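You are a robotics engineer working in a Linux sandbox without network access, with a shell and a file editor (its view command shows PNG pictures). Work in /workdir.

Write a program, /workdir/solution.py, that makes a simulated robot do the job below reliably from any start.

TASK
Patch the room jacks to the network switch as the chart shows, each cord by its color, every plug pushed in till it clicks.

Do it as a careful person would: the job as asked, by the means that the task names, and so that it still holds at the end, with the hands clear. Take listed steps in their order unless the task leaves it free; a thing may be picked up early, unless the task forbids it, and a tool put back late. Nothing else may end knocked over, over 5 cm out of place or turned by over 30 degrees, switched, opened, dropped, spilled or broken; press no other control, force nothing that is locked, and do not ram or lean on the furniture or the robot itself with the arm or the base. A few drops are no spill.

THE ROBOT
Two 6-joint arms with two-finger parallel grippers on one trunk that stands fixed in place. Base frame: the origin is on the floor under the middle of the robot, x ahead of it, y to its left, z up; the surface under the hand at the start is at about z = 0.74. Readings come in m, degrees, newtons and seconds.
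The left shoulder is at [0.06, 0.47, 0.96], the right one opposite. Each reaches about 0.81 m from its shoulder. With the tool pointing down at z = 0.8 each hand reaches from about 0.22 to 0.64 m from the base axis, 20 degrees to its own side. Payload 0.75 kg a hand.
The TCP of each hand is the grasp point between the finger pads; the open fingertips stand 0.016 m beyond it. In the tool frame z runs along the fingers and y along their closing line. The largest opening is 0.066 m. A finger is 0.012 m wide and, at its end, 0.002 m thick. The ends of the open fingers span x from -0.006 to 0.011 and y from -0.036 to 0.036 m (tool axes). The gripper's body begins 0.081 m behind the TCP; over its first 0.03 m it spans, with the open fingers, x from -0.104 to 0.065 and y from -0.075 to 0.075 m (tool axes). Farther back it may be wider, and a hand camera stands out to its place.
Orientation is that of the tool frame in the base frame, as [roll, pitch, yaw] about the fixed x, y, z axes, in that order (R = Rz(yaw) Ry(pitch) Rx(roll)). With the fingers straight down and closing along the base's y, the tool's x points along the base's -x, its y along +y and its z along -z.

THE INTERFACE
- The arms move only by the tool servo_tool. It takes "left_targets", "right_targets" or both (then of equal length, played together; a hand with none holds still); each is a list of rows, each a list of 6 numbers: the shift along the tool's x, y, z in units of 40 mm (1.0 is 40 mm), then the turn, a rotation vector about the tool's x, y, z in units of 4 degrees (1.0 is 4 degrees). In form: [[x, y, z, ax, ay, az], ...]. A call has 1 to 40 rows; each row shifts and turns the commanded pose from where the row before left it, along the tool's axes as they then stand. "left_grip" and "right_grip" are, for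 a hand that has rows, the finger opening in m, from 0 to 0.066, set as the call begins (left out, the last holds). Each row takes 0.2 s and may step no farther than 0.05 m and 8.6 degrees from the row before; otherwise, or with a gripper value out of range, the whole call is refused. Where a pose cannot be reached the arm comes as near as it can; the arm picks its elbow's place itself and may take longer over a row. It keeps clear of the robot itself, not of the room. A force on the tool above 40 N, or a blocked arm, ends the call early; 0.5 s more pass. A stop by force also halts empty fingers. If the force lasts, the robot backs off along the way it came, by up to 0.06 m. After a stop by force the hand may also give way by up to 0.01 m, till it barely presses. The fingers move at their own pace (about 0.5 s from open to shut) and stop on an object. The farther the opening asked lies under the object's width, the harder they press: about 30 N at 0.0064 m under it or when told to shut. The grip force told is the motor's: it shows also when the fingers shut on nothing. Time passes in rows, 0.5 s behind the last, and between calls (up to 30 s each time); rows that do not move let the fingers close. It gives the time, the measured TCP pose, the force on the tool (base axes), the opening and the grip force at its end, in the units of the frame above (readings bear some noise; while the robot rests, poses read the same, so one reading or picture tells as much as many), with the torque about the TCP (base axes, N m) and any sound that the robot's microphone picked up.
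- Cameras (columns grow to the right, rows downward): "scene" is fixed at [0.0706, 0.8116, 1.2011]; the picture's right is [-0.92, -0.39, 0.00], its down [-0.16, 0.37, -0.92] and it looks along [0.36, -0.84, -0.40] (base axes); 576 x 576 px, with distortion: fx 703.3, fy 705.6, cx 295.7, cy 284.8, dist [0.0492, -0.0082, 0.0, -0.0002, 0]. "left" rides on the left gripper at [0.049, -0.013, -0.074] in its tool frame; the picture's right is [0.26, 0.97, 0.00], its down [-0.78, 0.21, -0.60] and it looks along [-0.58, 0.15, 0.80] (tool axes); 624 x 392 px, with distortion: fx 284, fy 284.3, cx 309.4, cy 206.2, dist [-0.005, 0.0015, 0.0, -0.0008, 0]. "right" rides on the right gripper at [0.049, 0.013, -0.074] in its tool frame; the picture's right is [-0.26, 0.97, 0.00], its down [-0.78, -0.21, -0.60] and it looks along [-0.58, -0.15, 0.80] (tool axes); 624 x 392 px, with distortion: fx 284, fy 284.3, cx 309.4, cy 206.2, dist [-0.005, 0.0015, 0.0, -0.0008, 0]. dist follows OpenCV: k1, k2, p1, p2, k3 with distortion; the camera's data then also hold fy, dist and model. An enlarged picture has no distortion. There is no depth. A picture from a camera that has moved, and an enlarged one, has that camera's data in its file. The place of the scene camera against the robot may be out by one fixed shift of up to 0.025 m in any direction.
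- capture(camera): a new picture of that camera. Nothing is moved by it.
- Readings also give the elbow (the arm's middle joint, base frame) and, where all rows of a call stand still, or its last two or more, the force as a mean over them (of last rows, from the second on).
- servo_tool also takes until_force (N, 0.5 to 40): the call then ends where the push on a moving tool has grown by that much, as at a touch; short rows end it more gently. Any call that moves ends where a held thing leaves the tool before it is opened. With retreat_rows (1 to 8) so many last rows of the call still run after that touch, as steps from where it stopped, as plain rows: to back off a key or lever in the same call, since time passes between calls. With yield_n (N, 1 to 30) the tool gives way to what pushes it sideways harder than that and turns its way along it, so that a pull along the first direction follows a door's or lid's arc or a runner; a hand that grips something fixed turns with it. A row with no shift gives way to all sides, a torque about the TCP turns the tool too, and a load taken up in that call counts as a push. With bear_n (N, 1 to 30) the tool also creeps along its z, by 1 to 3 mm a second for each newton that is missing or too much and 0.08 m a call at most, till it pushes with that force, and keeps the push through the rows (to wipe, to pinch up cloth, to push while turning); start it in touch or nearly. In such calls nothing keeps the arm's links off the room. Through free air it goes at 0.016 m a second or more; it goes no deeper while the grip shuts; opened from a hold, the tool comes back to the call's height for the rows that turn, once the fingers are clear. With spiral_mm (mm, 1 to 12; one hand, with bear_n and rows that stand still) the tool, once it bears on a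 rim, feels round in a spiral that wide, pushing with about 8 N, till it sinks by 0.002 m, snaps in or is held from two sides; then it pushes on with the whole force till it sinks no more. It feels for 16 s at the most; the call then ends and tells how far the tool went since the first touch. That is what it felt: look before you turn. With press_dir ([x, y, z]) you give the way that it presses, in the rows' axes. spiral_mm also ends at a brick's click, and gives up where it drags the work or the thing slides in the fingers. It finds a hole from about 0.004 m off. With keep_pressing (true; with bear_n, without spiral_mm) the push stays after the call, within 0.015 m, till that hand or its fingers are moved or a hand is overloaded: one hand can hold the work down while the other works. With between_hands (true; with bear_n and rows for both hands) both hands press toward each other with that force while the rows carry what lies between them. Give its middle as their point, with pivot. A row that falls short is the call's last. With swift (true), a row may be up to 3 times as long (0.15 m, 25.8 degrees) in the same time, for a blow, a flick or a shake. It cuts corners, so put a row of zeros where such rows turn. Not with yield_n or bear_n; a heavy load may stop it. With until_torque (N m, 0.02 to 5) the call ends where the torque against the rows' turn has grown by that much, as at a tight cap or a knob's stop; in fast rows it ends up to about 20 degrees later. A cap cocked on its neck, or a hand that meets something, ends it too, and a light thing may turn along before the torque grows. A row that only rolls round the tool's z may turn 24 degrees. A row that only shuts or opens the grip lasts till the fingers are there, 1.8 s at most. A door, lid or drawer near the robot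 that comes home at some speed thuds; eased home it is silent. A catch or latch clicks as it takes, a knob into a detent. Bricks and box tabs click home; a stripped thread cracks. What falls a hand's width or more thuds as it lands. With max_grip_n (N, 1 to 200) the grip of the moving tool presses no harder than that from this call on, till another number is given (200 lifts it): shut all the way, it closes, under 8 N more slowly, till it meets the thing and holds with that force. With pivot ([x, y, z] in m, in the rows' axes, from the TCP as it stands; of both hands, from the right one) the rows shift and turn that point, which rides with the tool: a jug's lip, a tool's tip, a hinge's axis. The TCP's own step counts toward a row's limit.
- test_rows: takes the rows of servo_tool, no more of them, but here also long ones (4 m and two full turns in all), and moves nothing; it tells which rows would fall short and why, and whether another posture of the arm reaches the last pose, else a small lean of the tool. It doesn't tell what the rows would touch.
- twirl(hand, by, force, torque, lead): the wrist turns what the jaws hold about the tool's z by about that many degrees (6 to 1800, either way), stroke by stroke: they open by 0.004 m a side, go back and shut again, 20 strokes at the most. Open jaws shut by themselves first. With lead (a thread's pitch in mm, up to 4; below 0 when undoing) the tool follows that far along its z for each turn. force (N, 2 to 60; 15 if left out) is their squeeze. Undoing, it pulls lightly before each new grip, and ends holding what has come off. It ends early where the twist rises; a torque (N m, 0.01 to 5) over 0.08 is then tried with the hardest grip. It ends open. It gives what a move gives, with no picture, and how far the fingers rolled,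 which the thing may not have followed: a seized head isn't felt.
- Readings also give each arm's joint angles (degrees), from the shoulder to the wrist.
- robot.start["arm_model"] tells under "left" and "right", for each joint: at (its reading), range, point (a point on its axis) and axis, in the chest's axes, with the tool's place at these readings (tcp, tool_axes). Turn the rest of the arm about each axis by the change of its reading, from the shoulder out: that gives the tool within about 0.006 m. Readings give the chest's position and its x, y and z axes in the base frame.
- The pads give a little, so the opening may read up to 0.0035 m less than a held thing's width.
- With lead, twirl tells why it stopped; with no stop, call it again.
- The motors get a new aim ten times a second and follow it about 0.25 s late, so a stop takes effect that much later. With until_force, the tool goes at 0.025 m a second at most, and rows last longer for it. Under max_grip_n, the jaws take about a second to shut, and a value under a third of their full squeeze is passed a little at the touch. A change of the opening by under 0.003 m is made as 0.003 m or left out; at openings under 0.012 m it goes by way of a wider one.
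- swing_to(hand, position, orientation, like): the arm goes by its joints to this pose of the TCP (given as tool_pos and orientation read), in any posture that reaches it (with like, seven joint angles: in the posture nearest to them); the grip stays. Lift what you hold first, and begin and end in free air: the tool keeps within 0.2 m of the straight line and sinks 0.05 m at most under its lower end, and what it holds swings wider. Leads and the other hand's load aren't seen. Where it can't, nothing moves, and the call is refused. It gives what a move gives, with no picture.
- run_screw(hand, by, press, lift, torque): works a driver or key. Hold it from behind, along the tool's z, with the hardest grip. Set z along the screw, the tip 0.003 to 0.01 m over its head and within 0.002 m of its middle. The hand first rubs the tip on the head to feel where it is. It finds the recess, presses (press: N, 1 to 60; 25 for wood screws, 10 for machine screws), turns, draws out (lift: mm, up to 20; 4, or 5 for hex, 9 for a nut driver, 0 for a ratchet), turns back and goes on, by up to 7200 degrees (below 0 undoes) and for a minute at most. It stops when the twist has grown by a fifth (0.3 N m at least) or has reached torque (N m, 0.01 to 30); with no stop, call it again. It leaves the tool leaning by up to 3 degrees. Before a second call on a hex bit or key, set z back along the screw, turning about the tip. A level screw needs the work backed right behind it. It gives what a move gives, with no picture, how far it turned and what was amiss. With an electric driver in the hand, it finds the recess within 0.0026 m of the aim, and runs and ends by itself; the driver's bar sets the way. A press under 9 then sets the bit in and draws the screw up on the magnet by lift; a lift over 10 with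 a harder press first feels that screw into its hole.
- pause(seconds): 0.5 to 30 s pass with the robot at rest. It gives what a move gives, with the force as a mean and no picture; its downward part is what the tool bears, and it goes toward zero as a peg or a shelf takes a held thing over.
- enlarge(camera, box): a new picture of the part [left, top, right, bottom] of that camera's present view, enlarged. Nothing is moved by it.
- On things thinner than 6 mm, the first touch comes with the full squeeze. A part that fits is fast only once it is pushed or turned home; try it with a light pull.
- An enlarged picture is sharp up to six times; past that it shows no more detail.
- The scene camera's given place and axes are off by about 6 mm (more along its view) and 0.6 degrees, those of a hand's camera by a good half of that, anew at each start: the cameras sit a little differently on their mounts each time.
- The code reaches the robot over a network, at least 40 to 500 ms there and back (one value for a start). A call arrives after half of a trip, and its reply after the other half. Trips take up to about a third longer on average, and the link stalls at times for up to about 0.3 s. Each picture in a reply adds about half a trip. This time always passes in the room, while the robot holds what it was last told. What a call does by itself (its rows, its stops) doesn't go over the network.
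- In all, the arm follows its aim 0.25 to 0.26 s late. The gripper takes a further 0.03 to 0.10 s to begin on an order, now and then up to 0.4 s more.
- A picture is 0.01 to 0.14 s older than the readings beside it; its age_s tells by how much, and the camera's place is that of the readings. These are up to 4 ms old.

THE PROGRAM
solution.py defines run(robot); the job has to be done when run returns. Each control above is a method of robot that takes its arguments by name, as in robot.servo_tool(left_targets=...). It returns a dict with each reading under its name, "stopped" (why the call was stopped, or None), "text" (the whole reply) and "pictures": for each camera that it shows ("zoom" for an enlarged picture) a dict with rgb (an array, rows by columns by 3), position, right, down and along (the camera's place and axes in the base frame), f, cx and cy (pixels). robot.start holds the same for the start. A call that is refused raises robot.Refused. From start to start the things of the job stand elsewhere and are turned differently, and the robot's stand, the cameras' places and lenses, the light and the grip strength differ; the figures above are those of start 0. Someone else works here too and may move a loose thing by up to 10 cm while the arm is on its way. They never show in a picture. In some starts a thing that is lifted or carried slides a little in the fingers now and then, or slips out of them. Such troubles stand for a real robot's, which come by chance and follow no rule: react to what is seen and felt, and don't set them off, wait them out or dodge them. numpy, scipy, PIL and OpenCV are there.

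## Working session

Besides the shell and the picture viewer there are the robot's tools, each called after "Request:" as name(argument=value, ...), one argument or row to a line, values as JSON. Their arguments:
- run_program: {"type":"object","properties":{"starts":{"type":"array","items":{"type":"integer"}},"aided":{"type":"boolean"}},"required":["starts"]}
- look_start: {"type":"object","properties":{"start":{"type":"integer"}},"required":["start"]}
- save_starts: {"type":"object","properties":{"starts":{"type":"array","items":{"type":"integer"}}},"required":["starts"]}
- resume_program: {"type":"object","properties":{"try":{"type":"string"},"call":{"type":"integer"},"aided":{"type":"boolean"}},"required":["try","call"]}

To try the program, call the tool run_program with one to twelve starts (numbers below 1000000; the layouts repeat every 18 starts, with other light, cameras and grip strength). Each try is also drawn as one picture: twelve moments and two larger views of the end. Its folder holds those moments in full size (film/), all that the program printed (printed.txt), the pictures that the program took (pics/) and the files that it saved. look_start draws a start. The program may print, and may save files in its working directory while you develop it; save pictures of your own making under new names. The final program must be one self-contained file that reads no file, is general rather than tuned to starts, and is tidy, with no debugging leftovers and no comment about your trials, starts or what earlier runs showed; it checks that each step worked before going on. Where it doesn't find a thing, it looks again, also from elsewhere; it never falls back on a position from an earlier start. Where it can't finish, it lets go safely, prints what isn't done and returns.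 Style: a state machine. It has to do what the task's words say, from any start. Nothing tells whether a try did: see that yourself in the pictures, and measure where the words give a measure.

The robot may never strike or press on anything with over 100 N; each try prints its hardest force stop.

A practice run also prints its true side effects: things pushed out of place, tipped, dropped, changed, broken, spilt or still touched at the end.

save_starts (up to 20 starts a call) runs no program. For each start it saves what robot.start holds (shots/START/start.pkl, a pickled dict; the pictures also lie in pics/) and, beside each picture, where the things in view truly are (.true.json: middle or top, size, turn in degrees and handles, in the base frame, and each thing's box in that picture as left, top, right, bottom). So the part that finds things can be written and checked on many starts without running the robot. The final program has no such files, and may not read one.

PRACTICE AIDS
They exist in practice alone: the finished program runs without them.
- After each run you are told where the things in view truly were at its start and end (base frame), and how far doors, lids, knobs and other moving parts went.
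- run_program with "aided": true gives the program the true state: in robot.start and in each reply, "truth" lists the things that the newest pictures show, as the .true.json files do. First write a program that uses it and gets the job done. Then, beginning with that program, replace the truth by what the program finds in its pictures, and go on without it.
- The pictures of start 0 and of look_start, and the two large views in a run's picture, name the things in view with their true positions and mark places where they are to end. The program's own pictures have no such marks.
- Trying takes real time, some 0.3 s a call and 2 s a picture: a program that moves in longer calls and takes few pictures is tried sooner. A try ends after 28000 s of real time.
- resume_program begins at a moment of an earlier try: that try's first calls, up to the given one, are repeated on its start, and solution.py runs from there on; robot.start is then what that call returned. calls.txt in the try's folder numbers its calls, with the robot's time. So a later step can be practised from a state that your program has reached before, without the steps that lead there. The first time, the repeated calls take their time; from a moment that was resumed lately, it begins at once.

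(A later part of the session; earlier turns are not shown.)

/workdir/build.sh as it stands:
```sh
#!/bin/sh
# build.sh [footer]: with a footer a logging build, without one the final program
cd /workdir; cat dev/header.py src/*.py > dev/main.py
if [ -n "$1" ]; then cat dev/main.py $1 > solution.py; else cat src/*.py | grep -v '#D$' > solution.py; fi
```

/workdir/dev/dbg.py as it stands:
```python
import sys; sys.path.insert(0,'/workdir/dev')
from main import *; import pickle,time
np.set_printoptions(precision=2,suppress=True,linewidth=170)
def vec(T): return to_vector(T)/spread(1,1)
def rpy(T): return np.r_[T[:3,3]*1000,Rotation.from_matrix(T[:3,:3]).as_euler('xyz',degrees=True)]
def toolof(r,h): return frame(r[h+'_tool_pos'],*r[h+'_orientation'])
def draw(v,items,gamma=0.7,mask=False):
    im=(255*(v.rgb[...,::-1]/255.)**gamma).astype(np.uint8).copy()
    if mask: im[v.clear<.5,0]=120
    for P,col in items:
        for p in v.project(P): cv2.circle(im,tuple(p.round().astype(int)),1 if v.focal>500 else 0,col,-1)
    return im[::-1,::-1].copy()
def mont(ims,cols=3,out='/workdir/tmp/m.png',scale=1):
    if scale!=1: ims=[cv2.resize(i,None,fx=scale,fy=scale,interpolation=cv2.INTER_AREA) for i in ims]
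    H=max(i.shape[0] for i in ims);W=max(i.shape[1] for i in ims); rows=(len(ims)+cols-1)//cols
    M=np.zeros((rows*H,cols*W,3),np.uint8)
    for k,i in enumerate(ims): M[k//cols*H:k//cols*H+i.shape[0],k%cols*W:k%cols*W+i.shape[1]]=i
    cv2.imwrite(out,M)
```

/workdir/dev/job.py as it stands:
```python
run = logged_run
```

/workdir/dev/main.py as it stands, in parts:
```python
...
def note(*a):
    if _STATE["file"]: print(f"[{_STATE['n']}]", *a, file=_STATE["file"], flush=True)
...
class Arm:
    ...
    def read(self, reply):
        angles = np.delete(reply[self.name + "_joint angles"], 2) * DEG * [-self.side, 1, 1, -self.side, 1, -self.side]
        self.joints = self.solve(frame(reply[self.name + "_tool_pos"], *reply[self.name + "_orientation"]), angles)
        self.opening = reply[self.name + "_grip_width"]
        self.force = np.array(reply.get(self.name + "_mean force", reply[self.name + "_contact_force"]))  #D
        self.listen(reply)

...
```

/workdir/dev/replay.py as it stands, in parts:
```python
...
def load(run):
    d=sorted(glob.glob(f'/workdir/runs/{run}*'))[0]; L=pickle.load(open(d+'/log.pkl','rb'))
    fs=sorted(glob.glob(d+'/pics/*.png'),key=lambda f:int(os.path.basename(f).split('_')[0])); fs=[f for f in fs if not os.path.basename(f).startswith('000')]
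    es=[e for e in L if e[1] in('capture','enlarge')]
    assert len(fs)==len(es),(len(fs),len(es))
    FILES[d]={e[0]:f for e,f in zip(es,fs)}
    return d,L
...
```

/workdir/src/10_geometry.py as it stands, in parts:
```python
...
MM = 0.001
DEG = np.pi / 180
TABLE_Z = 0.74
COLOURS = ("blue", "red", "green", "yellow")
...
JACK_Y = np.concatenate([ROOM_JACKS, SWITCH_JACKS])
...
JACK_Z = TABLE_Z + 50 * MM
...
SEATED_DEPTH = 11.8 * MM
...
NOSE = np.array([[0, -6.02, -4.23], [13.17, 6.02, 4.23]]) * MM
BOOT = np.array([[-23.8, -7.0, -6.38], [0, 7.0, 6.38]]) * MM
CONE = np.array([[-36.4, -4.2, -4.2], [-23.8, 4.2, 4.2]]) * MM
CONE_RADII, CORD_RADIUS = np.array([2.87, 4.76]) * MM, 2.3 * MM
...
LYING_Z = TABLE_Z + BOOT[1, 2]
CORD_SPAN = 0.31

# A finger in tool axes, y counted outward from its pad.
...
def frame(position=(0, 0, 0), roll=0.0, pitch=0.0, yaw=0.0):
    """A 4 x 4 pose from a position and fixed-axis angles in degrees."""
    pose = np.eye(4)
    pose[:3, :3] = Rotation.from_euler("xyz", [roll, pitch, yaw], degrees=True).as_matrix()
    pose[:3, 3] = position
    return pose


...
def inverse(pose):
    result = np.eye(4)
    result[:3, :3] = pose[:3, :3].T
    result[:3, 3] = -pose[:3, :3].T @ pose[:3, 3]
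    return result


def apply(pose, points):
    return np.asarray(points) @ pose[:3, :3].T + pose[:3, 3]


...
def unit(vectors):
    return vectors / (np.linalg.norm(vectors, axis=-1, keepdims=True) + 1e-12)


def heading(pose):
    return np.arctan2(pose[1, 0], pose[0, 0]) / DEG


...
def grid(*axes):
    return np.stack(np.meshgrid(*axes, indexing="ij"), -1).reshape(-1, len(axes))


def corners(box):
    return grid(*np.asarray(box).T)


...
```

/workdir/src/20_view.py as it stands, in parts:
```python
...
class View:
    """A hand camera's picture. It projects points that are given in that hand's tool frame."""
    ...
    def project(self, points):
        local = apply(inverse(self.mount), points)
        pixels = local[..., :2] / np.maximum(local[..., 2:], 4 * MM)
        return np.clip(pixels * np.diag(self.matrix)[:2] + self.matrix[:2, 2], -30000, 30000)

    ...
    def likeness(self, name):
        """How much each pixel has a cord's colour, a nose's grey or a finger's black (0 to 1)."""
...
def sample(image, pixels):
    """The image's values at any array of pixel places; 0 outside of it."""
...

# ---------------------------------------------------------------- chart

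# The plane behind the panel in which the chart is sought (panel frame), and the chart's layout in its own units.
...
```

```bash
cd /workdir; cat dev/replay.py; cat tmp/jj.py; cat tmp/s.sh tmp/l.sh; cat tmp/p3.py; cat tmp/v1.py; ls runs | tail -20
```

```text
import sys; sys.path.insert(0,'/workdir/dev')
from dbg import *
import main, glob, json, os
FILES={}
def load(run):
    d=sorted(glob.glob(f'/workdir/runs/{run}*'))[0]; L=pickle.load(open(d+'/log.pkl','rb'))
    fs=sorted(glob.glob(d+'/pics/*.png'),key=lambda f:int(os.path.basename(f).split('_')[0])); fs=[f for f in fs if not os.path.basename(f).startswith('000')]
    es=[e for e in L if e[1] in('capture','enlarge')]
    assert len(fs)==len(es),(len(fs),len(es))
    FILES[d]={e[0]:f for e,f in zip(es,fs)}
    return d,L
def pic(d,e,cam=None):
    n,_,_,r=e; cam=cam or list(r['pictures'])[0]; p=dict(r['pictures'][cam]); p['rgb']=cv2.imread(FILES[d][n] if n else f'{d}/pics/000_{cam}.png')[...,::-1].copy(); return p
def call(L,n): return next(e for e in L if e[0]==n and e[1]!='keep')
class Fake:
    def __init__(s,d,L):
        s.start=dict(L[0][3]); s.start['pictures']={c:pic(d,L[0],c) for c in ('left','right')}
import sys,cv2,glob,numpy as np
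# jj.py run cols scale start:call[:name] ... : montage over several starts
run=sys.argv[1]; cols=int(sys.argv[2]); sc=float(sys.argv[3]); ims=[]
for a in sys.argv[4:]:
    p=a.split(':'); d=sorted(glob.glob(f'/workdir/runs/{run}_start{p[0]}'))[0]
    for n in p[1].split(','):
        if n[0]=='p':
            sys.path.insert(0,'/workdir/dev'); import replay; replay.load(f'{run}_start{p[0]}'); fs=[replay.FILES[d][int(n[1:])]]
        else: fs=sorted(glob.glob(f'{d}/s{int(n):04d}_*.jpg'))[:1]
        for f in fs:
            im=cv2.imread(f)
            if '/pics/' in f: im=(255*(im/255.)**.7).astype(np.uint8)[::-1,::-1].copy()
            if sc!=1: im=cv2.resize(im,None,fx=sc,fy=sc,interpolation=cv2.INTER_AREA if sc<1 else cv2.INTER_CUBIC)
            cv2.putText(im,p[0]+':'+f.split('/')[-1][:-4],(3,14),0,0.5,(0,255,255),1); ims.append(im)
H=max(i.shape[0] for i in ims);W=max(i.shape[1] for i in ims); rows=(len(ims)+cols-1)//cols
M=np.zeros((rows*H,cols*W,3),np.uint8)
for k,i in enumerate(ims): M[k//cols*H:k//cols*H+i.shape[0],k%cols*W:k%cols*W+i.shape[1]]=i
cv2.imwrite('/workdir/tmp/m.png',M)
#!/bin/sh
# s.sh run: one line per plan with what followed
for d in /workdir/runs/$1*; do echo "== $d"; python3 - $d <<'PY'
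import sys,re
line=''
for l in open(sys.argv[1]+'/log.txt'):
    l=re.sub(r'\s+',' ',l.strip()); n=l.split(']')[0][1:]
    if ' PLAN ' in l:
        print(line); m=re.match(r'\[(\d+)\] PLAN (\w)\w+ (\w+) \[(.*?)\] jack (\d+) grasp \[(.*?)\] (\d+) rest (None|\[.*?\])',l)
        f=lambda s,ix:','.join('%.0f'%float(s.strip('[]').split()[i]) for i in ix)
        line=f"{m[1]} {m[2].upper()} {m[3]}({f(m[4],(0,1,5))})>{m[5]} g({f(m[6],(0,1,2))})"+('' if m[8]=='None' else f" rest({f(m[8],(0,1,5))})")
    elif 'SETBACK' in l: line+=f" !{n}:"+l.split('SETBACK')[1][:60]
    elif 'STATE aim' in l: line+=' aim'
    elif 'STATE release' in l: line+=' OK'+last
    elif 'STATE verify' in l or 'STATE withdraw' in l: line+=' '+l.split()[-1]+n
    elif 'NOTE' in l: line+=' '+l
    elif ' tip ' in l and ' N ' in l: last='@'+l.split()[2]
    elif '!!' in l and 'snap' not in l: line+=f" {n}:"+l.split('!!')[1][:40]
print(line)
PY
done
#!/bin/sh
# l.sh RUN from to [width] : a part of a run's log
awk -v a=$2 -v b=$3 '{n=$1; gsub(/[\[\]]/,"",n); if (n+0>=a && n+0<=b) print}' /workdir/runs/$1/log.txt | sed 's/  */ /g; s/\[ /[/g; s/ \]/]/g' | grep -v "calib misfit\|option" | cut -c1-${4:-170}
import sys,re,glob,pickle; sys.path.insert(0,'/workdir/dev')
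from replay import *
def topview(d,L,n,errs,panel,sc=0.62):
    F=Fake(d,L); e=call(L,n); h=e[2]['camera']; a=Arm(F,h); a.read([x for x in L if x[0]<e[0] and x[1]=='servo_tool'][-1][3]); a.errors=errs[h=='right']
    v=a.view_of(pic(d,e)); xs=np.arange(.01,-.29,-MM/sc); ys=np.arange(.37,-.37,-MM/sc)
    px=v.project(apply(inverse(a.pose)@panel,grid(xs,ys,[TABLE_Z+.003-JACK_Z]))).reshape(len(xs),len(ys),2)
    return sample(v.rgb,px)[...,::-1].copy(),sample(v.clear,px)>.99
if __name__=='__main__':
    ims={}
    for d in sorted(glob.glob('/workdir/runs/02[67]*'))[::-1]:
        s=int(d[-2:])
        if s%18 in ims: continue
        d,L=load(d.split('/')[-1]); T=[e for e in L if e[1]=='keep' and e[2]=='table']
        if not T: continue
        ns=[int(f.split('/')[-1][1:5]) for f in sorted(glob.glob(d+'/s*_scan.jpg'))]; ns=[n for n in ns if n<=T[0][0]]
        im=None
        for n in ns[::-1]:
            i,c=topview(d,L,n,T[0][3][4],T[0][3][0]); im=i if im is None else np.where(c[...,None],i,im)
        im=(255*(im/255.)**.7).astype(np.uint8); cv2.putText(im,f'{s%18} ({s})',(3,14),0,0.5,(0,255,255),1); ims[s%18]=im
    mont([ims[k] for k in sorted(ims)],3)
# offline plan test on the true layouts
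import sys,json,pickle,time; sys.path.insert(0,'/workdir/dev')
import main; from main import *
PAN={0:(.466,.125),1:(.516,.175),2:(.466,.025),3:(.516,.125),4:(.516,.025),5:(.466,.025),6:(.416,.125),7:(.416,.175),8:(.466,-.025),9:(.466,.125),10:(.466,.125),11:(.516,.175),12:(.416,.175),13:(.466,-.025),14:(.416,.025),15:(.466,.025),16:(.466,-.025),17:(.516,.175)}
CH={"blue": (0, 6), "red": (1, 8), "green": (3, 7), "yellow": (5, 10)}
def layout(s):
    T={}
    for cam in ('scene','left','right'):
        for t in json.load(open(f'/workdir/shots/{s}/pics/000_{cam}.true.json'))['things']:
            if t['name'].endswith(' plug') and t['name'].split()[0] in CH: T[t['name'],tuple(t['centre'])]=t
    out=[]
    for t in T.values():
        c=t['name'].split()[0]; y=t['yaw']+90; want=95 if c in('blue','green') else -85
        if abs(wrap(y-want))>90: y+=180
        out.append(Plug(c,frame((*t['centre'][:2],LYING_Z),yaw=wrap(y))@frame((0.0116,0,0)),0))
    return out
class R: pass
def arms(s):
    r=R(); r.start=pickle.load(open(f'/workdir/shots/{s}/start.pkl','rb')); return [Arm(r,n) for n in('left','right')]
if __name__=='__main__':
  A=arms(0)
  for s in map(int,sys.argv[1:]) if sys.argv[1:] else range(18):
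    P=frame((*PAN[s],JACK_Z)); C=R(); C.panel=P; t=Table(A,C); t.plugs=layout(s); line=[]; t0=time.time(); n=len(t.plugs)
    while t.plugs:
        p=t.next_plan(CH)
        if not p: line.append('STUCK '+str([(q.colour,rpy(inverse(P)@q.pose)[[0,1,5]]) for q in t.plugs])); break
        g=Rotation.from_matrix((p.grasp.tool@FINGERS_DOWN)[:3,:3]).as_euler('XYZ',degrees=True).round()
        reach=np.linalg.norm(p.arm.wrist(t.at_jack(p.jack,.012)@inverse(p.grasp.held)))
        line.append(f"{p.plug.colour[0]}{p.jack}{p.arm.name[0].upper()}p{-g[1]:.0f}"+(f"r{g[0]:.0f}" if abs(g[0])>1 else '')+(f"~{reach*100:.0f}" if reach>.545 and p.resting is None else '')+('*(%.0f,%.0f,%.0f)'%tuple(rpy(inverse(P)@p.resting)[[0,1,5]]) if p.resting is not None else ''))
        t.plugs=[q for q in t.plugs if q is not p.plug]
        if p.resting is None: t.filled[p.jack]=p.plug.colour
        else: t.plugs.append(Plug(p.plug.colour,p.resting,0)); t.tried.append(p)
        if len(line)>18: break
    print(s,n,' '.join(line),f'{time.time()-t0:.0f}s',flush=True)
026_start30
026_start31
026_start32
026_start33
027_start34
027_start35
027_start36
027_start37
027_start38
027_start39
027_start40
027_start41
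027_start42
027_start43
027_start44
027_start45
028_start39
028_start42
029_start39
029_start41
```

```bash
cd /workdir; python3 tmp/p3.py; tmp/s.sh 027 | cut -c1-150 | head -120
```

```text
== /workdir/runs/027_start34

41 L red(-28,95,-79)>1 g(22,-18,-0) !55: carry the plug sits badly in the fingers
66 R green(-95,-6,110)>7 g(-8,-25,0) aim OK@23
104 L red(-29,89,-82)>1 g(24,0,0) rest(-115,120,-82)
126 L red(-79,99,-86)>1 g(-0,-25,0) aim OK@23
161 L red(-127,41,-99)>8 g(-0,-32,0) rest(-100,-80,-99)
188 R red(-98,-75,-82)>8 g(-0,-25,0) aim OK@15
221 R green(-132,-26,87)>3 g(-0,-18,0) rest(-115,80,62)
243 L green(-101,85,57)>3 g(-0,-25,0) aim OK@23
278 R blue(-194,-120,72)>6 g(8,-18,0) aim OK@19
313 R blue(-82,-162,-40)>0 g(-0,-18,0) rest(-115,-100,-40)
334 L blue(-99,-142,-49)>0 g(-0,-38,0) aim OK@15
366 L yellow(-210,90,-88)>5 g(-8,-38,0) aim aim OK@19
412 R yellow(-38,100,14)>10 g(8,-32,0) 427: ['stopped in row 17 (right hand): the f !427: carry the right arm's move was cut short 430: ['stopped in r
444 R yellow(-11,-5,3)>10 g(-16,-38,0) 452: ['stopped in row 8 (right hand): the fo !452: take the right arm's move was cut short !458: choose no plug
== /workdir/runs/027_start35

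56 L red(-33,66,-77)>1 g(16,-25,0) aim OK@19
90 L red(-79,62,-78)>8 g(-0,-32,0) aim OK@19
148 R green(-59,-138,98)>7 g(-13,-34,0) rest(-100,-80,48)
195 L green(-75,-122,11)>7 g(-0,-32,0) aim OK@15
252 L green(-46,-7,46)>3 g(-0,-25,0) !266: carry the plug sits badly in the fingers
276 L green(-46,-7,46)>3 g(-0,-18,0) aim OK@23
315 L yellow(-127,14,-82)>5 g(-0,0,0) rest(-85,-20,-82)
335 L yellow(-91,-19,-84)>5 g(8,-25,0) !350: find_jack the plug sits badly in the fingers
360 L yellow(-91,-19,-84)>5 g(8,-18,0) !373: carry the plug sits badly in the fingers
382 L blue(-145,-76,83)>6 g(-0,-25,0) aim OK@19
414 L blue(-166,-23,64)>0 g(-0,-25,0) aim OK@23
448 L yellow(-99,1,-110)>5 g(8,-18,0) !461: carry the plug sits badly in the fingers
469 L yellow(-99,1,-110)>5 g(16,-25,0)
471 L yellow(-151,34,-124)>5 g(-0,-32,0) aim OK@19
503 L yellow(-64,-38,-74)>10 g(16,-38,-0) !505: choose no plug that can be taken was seen
508 L yellow(-64,-37,-74)>10 g(16,-38,-0) aim !536: find_jack the plug sits badly in the fingers
548 L yellow(-38,-110,-48)>10 g(36,-32,0) !561: carry the plug sits badly in the fingers
570 L yellow(-60,-90,-58)>10 g(22,-38,0) !583: carry the plug sits badly in the fingers
592 L yellow(-54,-96,-56)>10 g(22,-32,0) aim OK@19 verify620 withdraw627
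== /workdir/runs/027_start36

54 L green(-31,-94,61)>7 g(-22,-18,0) aim 80: ['stopped in row 3 (left hand): the for 83: ['stopped in row 4 (left hand): the for !83: push the left a
125 L red(-60,90,-53)>1 g(-0,-18,0) aim OK@15
156 L green(-14,-93,52)>3 g(-32,0,0) rest(-70,120,28)
176 L red(-77,52,-37)>8 g(-0,-18,0) aim OK@15
209 R blue(-209,-83,112)>6 g(-0,-18,0) rest(-175,-80,87)
232 L yellow(-218,4,-86)>5 g(-8,-18,0) aim OK@15
264 L yellow(-157,9,-80)>10 g(-0,-38,0) !271: take the plug is not where it was
277 L yellow(-158,8,-80)>10 g(-0,0,0) rest(-85,-140,-30) !288: take the fingers missed the plug
295 R yellow(-147,-7,-132)>10 g(-0,32,180) rest(-130,-240,-82)
317 R yellow(-126,-229,-102)>10 g(-0,-25,0) aim OK@19
350 L green(-50,-17,97)>7 g(-8,-18,0)
353 L green(-48,-17,99)>7 g(-40,0,180) rest(-160,120,74)
381 L blue(-148,-60,103)>6 g(-0,-18,0) aim OK@23
417 L blue(-212,-1,102)>0 g(28,-18,-0) aim OK@19
449 L green(-131,49,82)>7 g(25,0,180) rest(-100,40,82)
468 L green(-176,66,115)>7 g(-25,0,180) rest(-190,20,90) !479: take the fingers missed the plug
486 L green(-186,61,127)>7 g(25,0,180) rest(-115,160,102)
488 L green(-187,61,127)>7 g(-25,0,180) rest(-160,120,77) !499: take the fingers missed the plug
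504 L green(-187,61,127)>7 g(-25,0,180) rest(-160,120,77)
506 L green(-190,63,129)>7 g(25,0,180) rest(-115,180,104)
508 L green(-189,65,129)>7 g(-25,0,180) rest(-190,20,79)
510 L green(-190,63,129)>7 g(25,0,180) rest(-115,180,104)
512 L green(-189,65,129)>7 g(-25,0,180) rest(-190,20,79)
514 L green(-190,63,129)>7 g(25,0,180) rest(-115,180,104)
516 L green(-189,65,129)>7 g(-25,0,180) rest(-190,20,79) !523: take the plug is not where it was
528 L green(-189,65,129)>7 g(-25,0,180) rest(-190,20,79)
530 L green(-190,62,129)>7 g(25,0,180) rest(-115,180,104)
532 L green(-188,64,129)>7 g(-25,0,180) rest(-190,20,79) !539: take the plug is not where it was
544 L green(-188,64,129)>7 g(-25,0,180) rest(-175,120,79)
546 L green(-190,62,129)>7 g(25,0,180) rest(-115,180,104)
548 L green(-189,65,129)>7 g(-25,0,180) rest(-175,120,79)
550 L green(-190,63,129)>7 g(25,0,180) rest(-115,180,104)
552 L green(-188,65,129)>7 g(-25,0,180) rest(-175,120,79)
554 L green(-190,62,128)>7 g(25,0,180) rest(-115,180,103)
556 L green(-188,64,129)>7 g(-25,0,180) rest(-175,120,79)
558 L green(-190,62,129)>7 g(25,0,180) rest(-115,180,104)
560 L green(-188,65,129)>7 g(-25,0,180) rest(-175,120,79)
562 L green(-190,62,129)>7 g(25,0,180) rest(-115,180,104)
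564 L green(-188,65,129)>7 g(-25,0,180) rest(-175,120,79)
566 L green(-190,62,129)>7 g(25,0,180) rest(-115,180,104)
568 L green(-188,65,129)>7 g(-25,0,180) rest(-175,120,79)
570 L green(-190,63,129)>7 g(25,0,180) rest(-115,180,104)
572 L green(-188,65,129)>7 g(-25,0,180) rest(-175,120,79)
574 L green(-190,63,129)>7 g(25,0,180) rest(-115,180,104)
576 L green(-188,65,129)>7 g(-25,0,180) rest(-175,120,79) withdraw578
== /workdir/runs/027_start37

54 L red(-49,53,-119)>1 g(-0,32,180) rest(-115,100,-119)
74 L green(-26,-78,83)>7 g(-24,0,0) rest(-100,-60,58)
94 L green(-65,-73,43)>7 g(-0,-25,0) aim OK@23
128 L green(-69,9,64)>3 g(-0,-25,0) aim OK@15
159 L red(-87,92,-114)>1 g(8,-18,0) aim OK@27
194 L red(-82,26,-90)>8 g(16,-38,-0) aim OK@23
228 L blue(-141,-43,91)>6 g(-0,-25,0) aim OK@19
261 L blue(-189,-13,84)>0 g(-0,-18,0) !274: carry the plug sits badly in the fingers
284 L blue(-198,-9,105)>0 g(-0,-25,0) aim OK@27
317 L yellow(-216,4,-88)>5 g(-0,-25,0) aim OK@27
351 L yellow(-172,1,-134)>10 g(-0,-38,0) !364: carry the plug sits badly in the fingers
373 L yellow(-163,12,-143)>10 g(-0,-32,0) !386: carry the plug sits badly in the fingers
395 L yellow(-132,6,-131)>10 g(-0,-32,0) aim aim 435: ['stopped in row 3 (left hand): the for 436: ['stopped in row 4 (left hand): the for 437: ['stop
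== /workdir/runs/027_start38

43 L red(-22,13,-84)>1 g(28,-18,-0) aim OK@19
79 R green(-64,-111,110)>7 g(-16,-25,-0) aim OK@19
115 L red(-78,65,-64)>8 g(-0,-18,0) rest(-70,-60,-39)
136 R red(-75,-60,-49)>8 g(-0,-18,0) aim OK@19
169 R blue(-208,-106,98)>6 g(-0,-32,0) aim aim aim OK@23
230 L blue(-51,-111,11)>0 g(-28,-25,-0) !244: carry the plug sits badly in the fingers
256 L blue(-76,-135,-4)>0 g(-16,-32,-0) aim OK@15
294 L yellow(-210,56,-92)>5 g(-0,-25,0) aim OK@15
336 L yellow(-162,56,-87)>10 g(-0,-32,0) rest(-115,-140,-87) !356: choose no plug that can be taken was seen !358: choose no plug that can be taken wa
== /workdir/runs/027_start39

48 L red(-51,81,-54)>1 g(-0,-25,0) aim OK@19
82 L red(-108,64,-55)>8 g(-0,-38,0) aim 108: ['stopped in row 2 (left hand): the for OK@27
117 L green(-75,-9,93)>7 g(-8,-18,0) aim 141: ['stopped in row 3 (left hand): the for OK@19
150 L green(-122,-10,88)>3 g(-0,-18,0) aim OK@19
211 L yellow(-214,35,-100)>5 g(-0,-25,0) aim OK@19
264 L yellow(-41,-14,-49)>10 g(26,-34,-0) rest(-85,-200,-24) !275: take the fingers missed the plug
291 L yellow(-13,-13,-36)>10 g(40,0,0) rest(-190,-100,-36) !303: take the fingers missed the plug
318 L yellow(-13,-13,-36)>10 g(40,0,0) rest(-190,-100,-36) !329: take the fingers came down on something
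```

View /workdir/tmp/m.png

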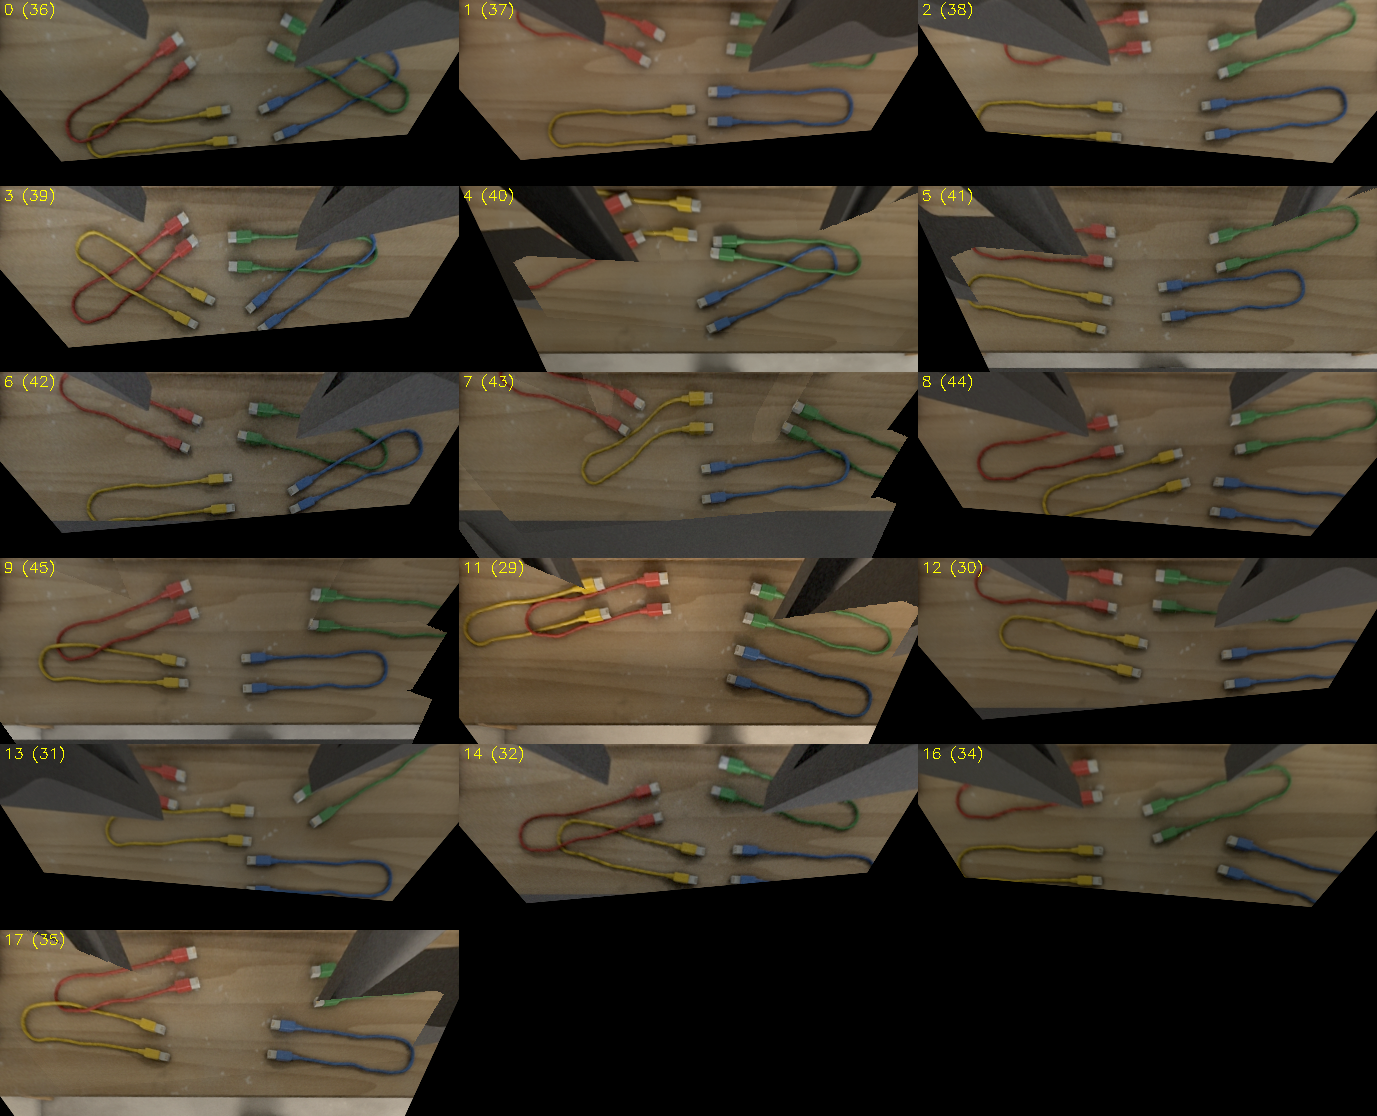

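```bash
cd /workdir; python3 - <<'E'
import re
p='src/20_view.py'; s=open(p).read()
new='''# ---------------------------------------------------------------- cords

def match_cord(view, colour, pose, wide):
    """The pose of a place on a cord, moved aside and turned onto the cord that shows there, and its rating (up to 1)."""
    strips = grid([-5, -1.3, 0, 1.3, 5], np.linspace(-11, 11, 12), [-4])[:, [1, 0, 2]].reshape(5, -1, 3) * MM
    changes = grid(np.arange(-wide, wide + 0.1 * MM, 0.5 * MM), np.arange(-30, 31, 6))
    poses = [pose @ frame((0, aside, 0), yaw=yaw) for aside, yaw in changes]
    pixels = view.project(np.array([apply(each, strips) for each in poses]))
    clear = sample(view.clear, pixels)
    shares = (sample(view.likeness(colour), pixels) * clear).sum(2) / np.maximum(clear.sum(2), 7)
    rating = shares @ [-0.5, 0.33, 0.34, 0.33, -0.5]
    best = (rating - abs(changes) @ [8, 0.001]).argmax()
    return poses[best], rating[best]


class TopView:
    """The cords on the table before the panel, put together from several views. Places are given in the base frame."""

    CELL, STRIDE = 1.5 * MM, 6 * MM
    AXES = np.arange(-0.33, 0.012, CELL), np.arange(-0.48, 0.48, CELL)

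    def __init__(self, panel):
        self.origin = panel @ frame((self.AXES[0][0], self.AXES[1][0], 0))
        self.places = apply(panel, grid(*self.AXES, [TABLE_Z + CORD_RADIUS - JACK_Z])).reshape(len(self.AXES[0]), -1, 3)
        self.colours = np.zeros((*self.places.shape[:2], len(COLOURS)), np.float32)
        self.steepness = np.zeros(self.places.shape[:2], np.float32)
        self.eyes = []

    def add(self, view, tool):
        """Each place is taken from the view that looks down on it most steeply."""
        eye, pixels = apply(tool, view.mount[:3, 3]), view.project(apply(inverse(tool), self.places))
        steepness = unit(eye - self.places)[..., 2] * (sample(view.clear, pixels) > 0.99)
        better = steepness > 1.1 * self.steepness
        self.colours[better] = np.stack([sample(view.likeness(colour), pixels) for colour in COLOURS], -1)[better]
        self.steepness[better] = steepness[better]
        self.eyes.append(eye)

    def at(self, image, points):
        return sample(image, apply(inverse(self.origin), points)[..., 1::-1] / self.CELL)

    def clutter(self, points):
        """The share of the points (last axis but one) that have a cord or a plug under them."""
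        return self.at(self.colours, points).max(-1).mean(-1)

    def follow(self, colour, starts, length):
        """The way that a cord takes, under other things too, from one of the start poses on: points a stride apart."""
        own = np.ascontiguousarray(self.colours[..., COLOURS.index(colour)])
        covered = cv2.dilate(np.maximum(self.colours.sum(2) - own, self.steepness == 0), np.ones((3, 3), np.uint8))
        ways, angles = np.array([start[None, :3, 3] for start in starts]), np.array([heading(start) for start in starts])
        scores, lost, best = 0 * angles, 0 * angles, (0, ways[0])
        for _ in range(int(length / self.STRIDE)):
            before, turns = grid(np.arange(len(ways)), [-21, -14, -7, 0, 7, 14, 21]).T
            angles = angles[before] + turns
            ahead, aside = (np.column_stack([np.cos(a * DEG), np.sin(a * DEG), 0 * a]) for a in (angles, angles + 90))
            ends = ways[before, -1] + self.STRIDE * ahead
            ridge = self.at(own, ends) - np.minimum(self.at(own, ends + 9 * MM * aside), self.at(own, ends - 9 * MM * aside))
            gap = np.where(ridge > 0.25, 0, np.where(self.at(covered, ends) > 0.5, 0.1, 0.4))
            scores, lost = scores[before] + ridge - gap - 0.25 * (turns / 21) ** 2, (lost[before] + gap) * (gap > 0)
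            order = np.array([k for k in np.argsort(-scores) if lost[k] < 1.1], int)
            if not len(order):
                break
            _, distinct = np.unique(np.column_stack([ends / (2 * MM), angles / 12])[order].round(), axis=0, return_index=True)
            keep = order[np.sort(distinct)[:80]]
            ways = np.concatenate([ways[before[keep]], ends[keep, None]], axis=1)
            angles, scores, lost = angles[keep], scores[keep], lost[keep]
            best = max(best, (scores[0], ways[0]), key=lambda each: each[0])
        return best[1]

    def tail(self, colour, plug):
        """Places where the cord lies bare behind a plug of the given pose: poses that point toward it, and how far along it they are."""
        starts = [plug @ frame((CONE[0, 0], aside * MM, 0), yaw=180 + yaw) for aside in (0, -2, 2, -4, 4) for yaw in (0, -15, 15)]
        way = self.follow(colour, starts, 0.16)
        bare = self.at(self.colours, way)[:, COLOURS.index(colour)] > 0.35
        return [(pose_along(way[k + 1], way[k], way[k - 1]), k * self.STRIDE) for k in range(2, len(way) - 1, 3) if bare[k - 1:k + 2].all()]

    def far_end(self, colour, plug):
        """About where the other plug of a cord lies, given the pose of one of them; None if the cord can't be followed."""
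        ends = [apply(plug, (CONE[0, 0], aside * MM, 0)) for aside in (0, -3, 3, -6, 6)]
        shown = [eye + (end - eye) * (LYING_Z - eye[2]) / (end[2] - eye[2]) for eye in self.eyes for end in ends]
        way = self.follow(colour, [frame(place, yaw=heading(plug) + 180 + yaw) for place in shown for yaw in (0, -15, 15)], CORD_LENGTH)
        return pose_along(*way[-8:-5]) @ frame((-CONE[0, 0], 0, 0)) if len(way) > 20 else None


def pose_along(before, place, after):
    return frame((*place[:2], LYING_Z), yaw=np.arctan2(*(after - before)[1::-1]) / DEG)


# ---------------------------------------------------------------- chart
'''
s=s.replace("# ---------------------------------------------------------------- chart\n",new)
open(p,'w').write(s)
p='src/10_geometry.py'; s=open(p).read()
s=s.replace("CORD_SPAN = 0.31\n","CORD_LENGTH, CORD_SPAN = 0.52, 0.31\n")
open(p,'w').write(s)
E
./build.sh dev/job.py; cat tmp/corpus.log | grep 027
cat > dev/corp.py <<'E'
import sys; sys.path.insert(0,'/workdir/dev')
from dbg import *
import glob,os
_C={}
def corpus(name):
    if name not in _C: _C[name]=pickle.load(open(f'/workdir/tmp/corpus/{name}.pkl','rb'))
    return _C[name]
def viewof(e): return View(dict(e['cam'],rgb=cv2.imread(e['file'])[...,::-1].copy()),e['mount'],e['opening'],e['cast'])
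def surveys(C):
    "groups of scan calls, and the first entry after each"
    groups=[];cur=[];ks=sorted(C)
    for i,n in enumerate(ks):
        e=C[n]
        if 'survey' in e['names'][:2] and e['names'][0]=='look':
            if cur and len(e['plugs'])==0 and len(C[cur[-1]]['plugs'])>0: groups.append((cur,None)); cur=[]
            cur.append(n)
        elif 'survey' not in e['names'] and 'spot_plugs' not in e['names'] and 'loose_plugs' not in e['names'] and cur: groups.append((cur,n)); cur=[]
    if cur: groups.append((cur,None))
    return groups
def topimage(top,items=(),sc=1.0):
    pal=np.array([[255,80,0],[0,0,255],[0,200,0],[0,220,255]],np.float32)
    im=np.clip(top.colours@pal+(top.steepness>0)[...,None]*60*(1-top.colours.sum(2,keepdims=True)),0,255).astype(np.uint8)
    im=cv2.resize(im,None,fx=sc,fy=sc)
    for P,col,r in items:
        for p in apply(inverse(top.origin),P)[...,1::-1].reshape(-1,2)/top.CELL*sc: cv2.circle(im,tuple(p.round().astype(int)),r,col,-1 if r<2 else 1)
    return im[::-1,::-1].copy()
E
cat > tmp/y1.py <<'E'
import sys; sys.path.insert(0,'/workdir/dev')
from corp import *
ims=[]
for a in sys.argv[1:]:
    s,n=a.split(':'); C=corpus(f'027_start{s}'); n=int(n)
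    g,after=min(surveys(C),key=lambda g:min(abs(k-n) for k in g[0])); g=[k for k in g if k>=n-2][:3] or g[:3]
    e=C[g[-1]]; top=TopView(e['panel'])
    for k in g: top.add(viewof(C[k]),C[k]['tool'])
    plugs=C[after]['plugs'] if after else e['plugs']; items=[]; t0=time.time()
    for c,pose,roll in plugs:
        items.append((apply(pose,corners(BOOT)),(255,255,255),0))
        for p,l in top.tail(c,pose): items.append((p[:3,3][None],(255,255,255),3))
    for j,c in e['filled'].items():
        if list(e['filled'].values()).count(c)==1:
            P=e['panel']@frame((0,JACK_Y[j],0))@frame((SEATED_DEPTH-NOSE[1,0],0,0))
            f=top.far_end(c,P)
            if f is not None:
                items.append((apply(f,corners(BOOT)),(255,0,255),1))
                for p,l in top.tail(c,f): items.append((p[:3,3][None],(255,0,255),4))
    im=topimage(top,items)[:,40:-40].copy(); cv2.putText(im,f'{s}:{g} {len(plugs)} {time.time()-t0:.1f}s',(3,14),0,0.45,(255,255,255),1); ims.append(im)
mont(ims,3)
E
ls tmp/corpus; python3 tmp/y1.py 34:457 34:410 34:311 35:503 35:250 37:350 36:350 36:449 38:355
```

```text
027_start34 213 499 500
027_start35 253 628 629
027_start37 173 490 491
027_start38 169 402 403
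027_start36 231 579 580
027_start40 202 474 475
027_start39 383 869 870
027_start41 185 412 413
027_start42 462 1071 1072
027_start34.pkl
027_start35.pkl
027_start36.pkl
027_start37.pkl
027_start38.pkl
027_start39.pkl
027_start40.pkl
027_start41.pkl
027_start42.pkl
```

View /workdir/tmp/m.png

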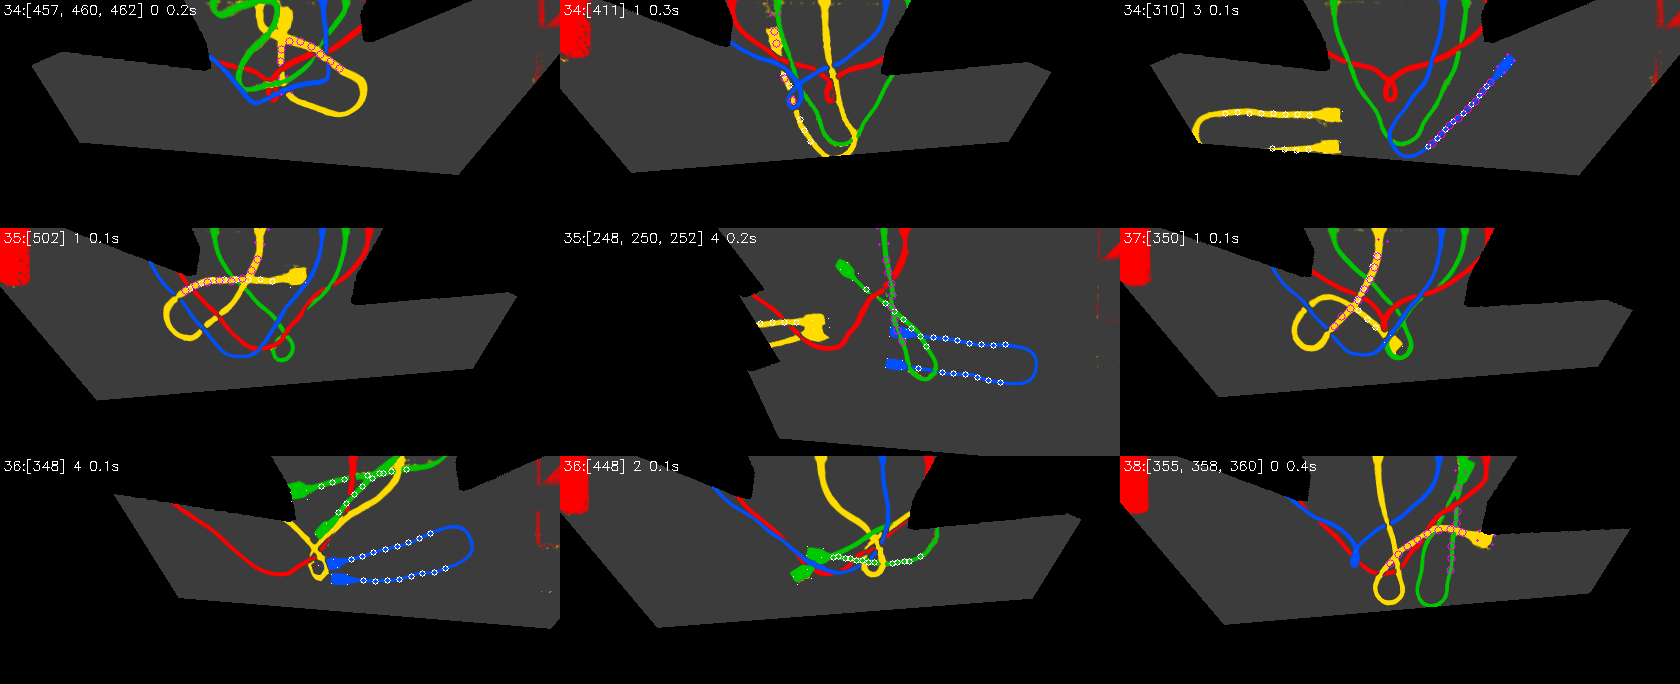

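```bash
cd /workdir; python3 - <<'E'
p='src/20_view.py'; s=open(p).read()
s=s.replace('''            gap = np.where(ridge > 0.25, 0, np.where(self.at(covered, ends) > 0.5, 0.1, 0.4))
''','''            passed = (np.linalg.norm(ways[before, :-3] - ends[:, None], axis=2) < 6 * MM).any(1)
            ridge[passed] = 0
            gap = np.where(ridge > 0.25, 0, np.where(passed | (self.at(covered, ends) > 0.5), 0.1, 0.4))
''')
open(p,'w').write(s)
E
./build.sh dev/job.py; ls tmp/corpus;  python3 tmp/y1.py 34:457 34:410 35:503 35:250 37:350 38:355 39:337 39:262 41:347 42:111 42:160 42:300 42:500 39:500 40:400
```

```text
027_start34.pkl
027_start35.pkl
027_start36.pkl
027_start37.pkl
027_start38.pkl
027_start39.pkl
027_start40.pkl
027_start41.pkl
027_start42.pkl
027_start43.pkl
```

View /workdir/tmp/m.png

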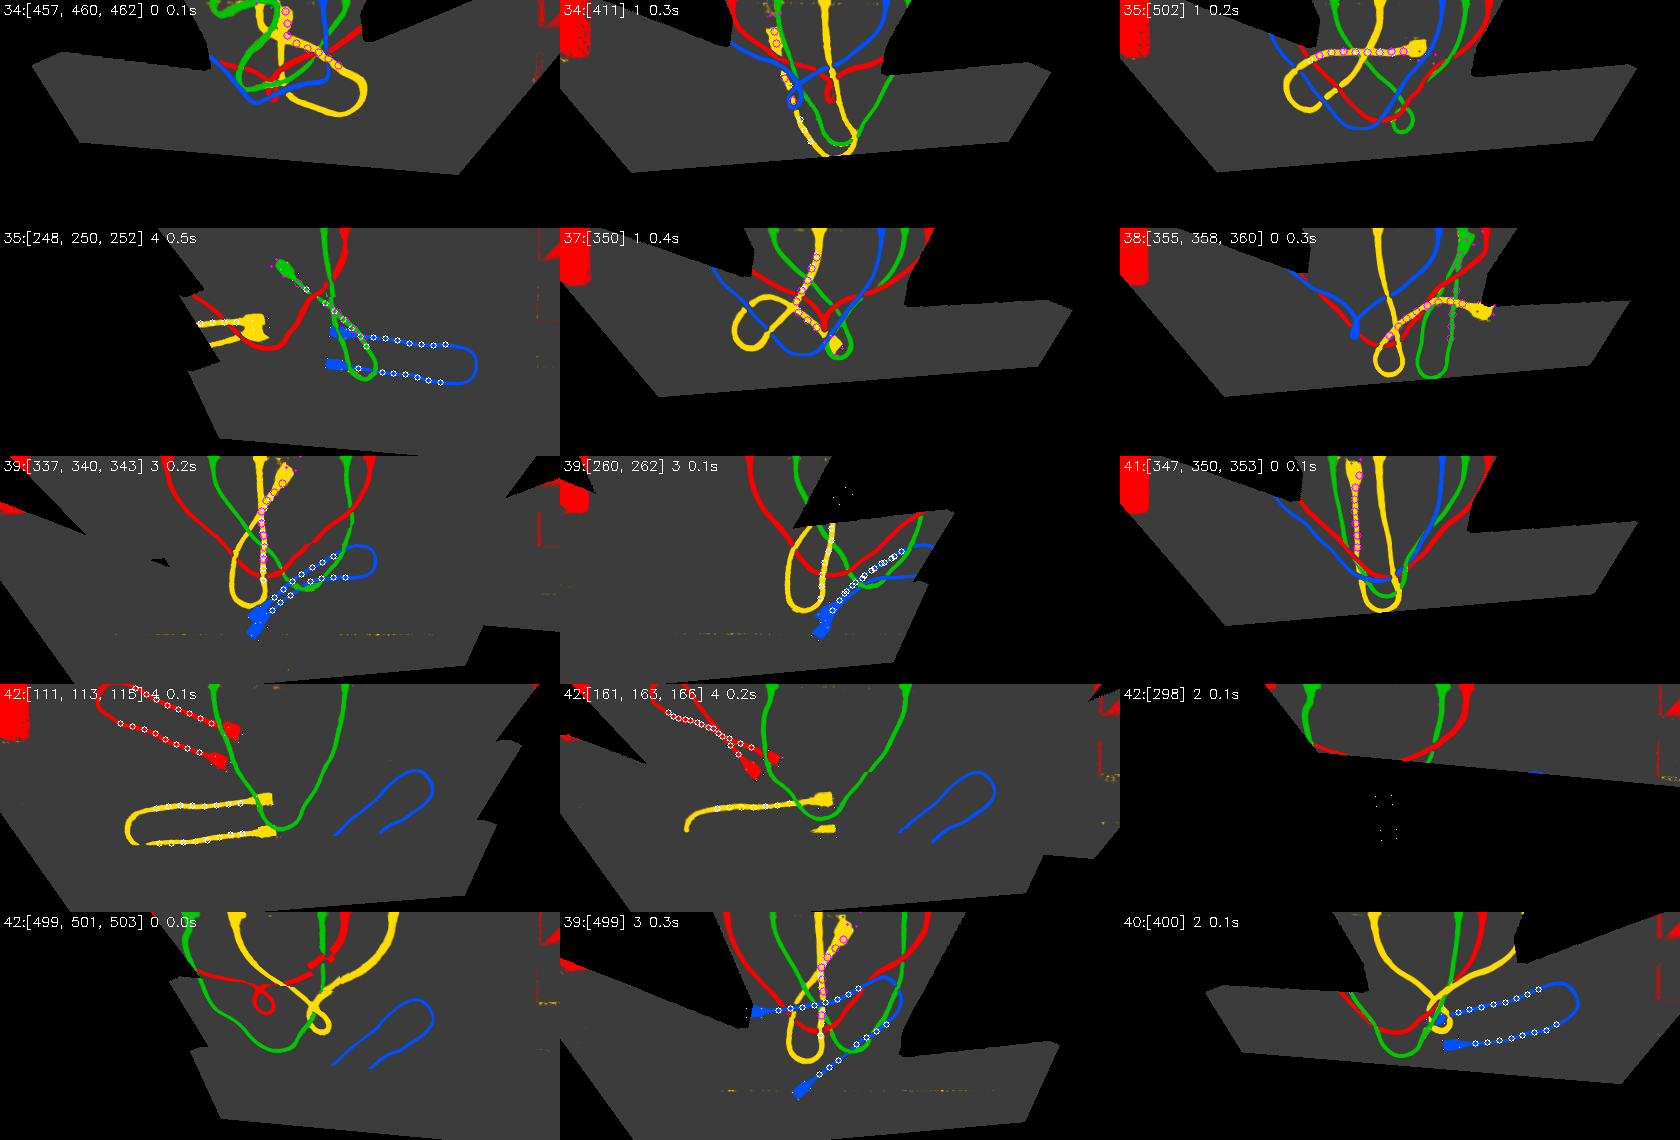

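```bash
cd /workdir; python3 - <<'E'
p='src/20_view.py'; s=open(p).read()
a=s.index('    def follow(self'); b=s.index('def pose_along')
s=s[:a]+'''    def follow(self, colour, starts, length):
        """The way that a cord takes, under other things too, from one of the start poses on: points a stride apart."""
        own = np.ascontiguousarray(self.colours[..., COLOURS.index(colour)])
        covered = cv2.dilate(np.maximum(self.colours.sum(2) - own, self.steepness == 0), np.ones((3, 3), np.uint8))
        ways, angles = np.array([start[None, :3, 3] for start in starts]), np.array([heading(start) for start in starts])
        scores, lost, best = 0 * angles, 0 * angles, (0, ways[0])
        for _ in range(int(length / self.STRIDE)):
            before, turns = grid(np.arange(len(ways)), [-24, -16, -8, -3, 0, 3, 8, 16, 24]).T
            angles = angles[before] + turns
            ahead, aside = (np.column_stack([np.cos(a * DEG), np.sin(a * DEG), 0 * a]) for a in (angles, angles + 90))
            ends = ways[before, -1] + self.STRIDE * ahead
            passed = (np.linalg.norm(ways[before, :-3] - ends[:, None], axis=2) < 6 * MM).any(1)
            ridge = self.at(own, ends) - np.minimum(*[self.at(own, ends + side * 9 * MM * aside) for side in (1, -1)])
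            bare = (ridge > 0.25) & ~passed
            hidden = ~bare & (passed | (self.at(covered, ends) > 0.5) | (self.at(own, ends) > 0.5))
            scores = scores[before] + np.select([bare, hidden], [0.5 + 0.5 * ridge, 0.6], -0.4) - 0.8 * (turns / 24) ** 2
            lost = np.select([bare, hidden], [0, lost[before] + 1], lost[before] + 4)
            order = np.array([k for k in np.argsort(-scores) if lost[k] <= 10], int)
            if not len(order):
                break
            _, distinct = np.unique(np.column_stack([ends / (2 * MM), angles / 12])[order].round(), axis=0, return_index=True)
            keep = order[np.sort(distinct)[:120]]
            ways = np.concatenate([ways[before[keep]], ends[keep, None]], axis=1)
            angles, scores, lost = angles[keep], scores[keep], lost[keep]
            best = max([best, *zip(scores[lost == 0], ways[lost == 0])], key=lambda each: each[0])
        return best[1]

    def tail(self, colour, plug):
        """Places where the cord lies bare behind a plug of the given pose: poses that point toward it, and how far along it they are."""
        starts = [plug @ frame((CONE[0, 0], aside * MM, 0), yaw=180 + yaw) for aside in (0, -2, 2, -4, 4) for yaw in (0, -15, 15)]
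        way = self.follow(colour, starts, 0.22)[:25]
        bare = self.at(self.colours, way)[:, COLOURS.index(colour)] > 0.35
        return [(pose_along(*way[k - 1:k + 2][::-1]), k * self.STRIDE) for k in range(2, len(way) - 1, 2) if bare[k - 1:k + 2].all()]

    def far_end(self, colour, plug):
        """About where a plug of the cord lies, given the pose of its other plug or None; None if the cord can't be followed."""
        if plug is None:
            shown = self.places[(self.colours[..., COLOURS.index(colour)] > 0.7) & (abs(self.AXES[1]) < 0.35)]
            starts = [frame(place, yaw=yaw) for place in shown[::len(shown) // 12 + 1] for yaw in range(0, 360, 15)]
        else:
            ends = [apply(plug, (CONE[0, 0], aside * MM, 0)) for aside in (0, -3, 3, -6, 6)]
            shown = [eye + (end - eye) * (LYING_Z - eye[2]) / (end[2] - eye[2]) for eye in self.eyes for end in ends]
            starts = [frame(place, yaw=heading(plug) + 180 + yaw) for place in shown for yaw in (0, -15, 15)]
        way = self.follow(colour, starts, CORD_LENGTH) if starts else []
        note("  far end", colour, len(way))  #D
        if len(way) * self.STRIDE < CORD_LENGTH * (0.1 if plug is None else 0.5):
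            return None
        return pose_along(*way[-7:-4]) @ frame((-CONE[0, 0], 0, 0))


'''+s[b:]
open(p,'w').write(s)
s=open('tmp/y1.py').read()
s=s.replace("    im=topimage(top,items)","""    for c in COLOURS:
        if c not in e['filled'].values() and not any(p[0]==c for p in plugs):
            f=top.far_end(c,None)
            for f in [f,f is not None and top.far_end(c,f)]:
                if f is not None and f is not False: items.append((apply(f,corners(BOOT)),(255,0,255),1))
    im=topimage(top,items)""").replace("ims=[]","ims=[]; import main; main.note=lambda *a:print(*a[1:],end='; ')")
open('tmp/y1.py','w').write(s)
E
./build.sh dev/job.py; ls tmp/corpus | wc -l;  python3 tmp/y1.py 34:457 34:410 35:503 43:376 37:350 38:355 39:337 44:398 41:347 42:111 43:509 44:325 42:500 36:449 45:200
```

```text
11
yellow 85; yellow 41; yellow 82; green 44; blue 42; yellow 78; green 43; yellow 81; yellow 40; Traceback (most recent call last):
  File "/workdir/tmp/y1.py", line 5, in <module>
    s,n=a.split(':'); C=corpus(f'027_start{s}'); n=int(n)
                        ~~~~~~^^^^^^^^^^^^^^^^^
  File "/workdir/dev/corp.py", line 6, in corpus
    if name not in _C: _C[name]=pickle.load(open(f'/workdir/tmp/corpus/{name}.pkl','rb'))
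                                            ~~~~^^^^^^^^^^^^^^^^^^^^^^^^^^^^^^^^^^^^^^^^
FileNotFoundError: [Errno 2] No such file or directory: '/workdir/tmp/corpus/027_start44.pkl'
```

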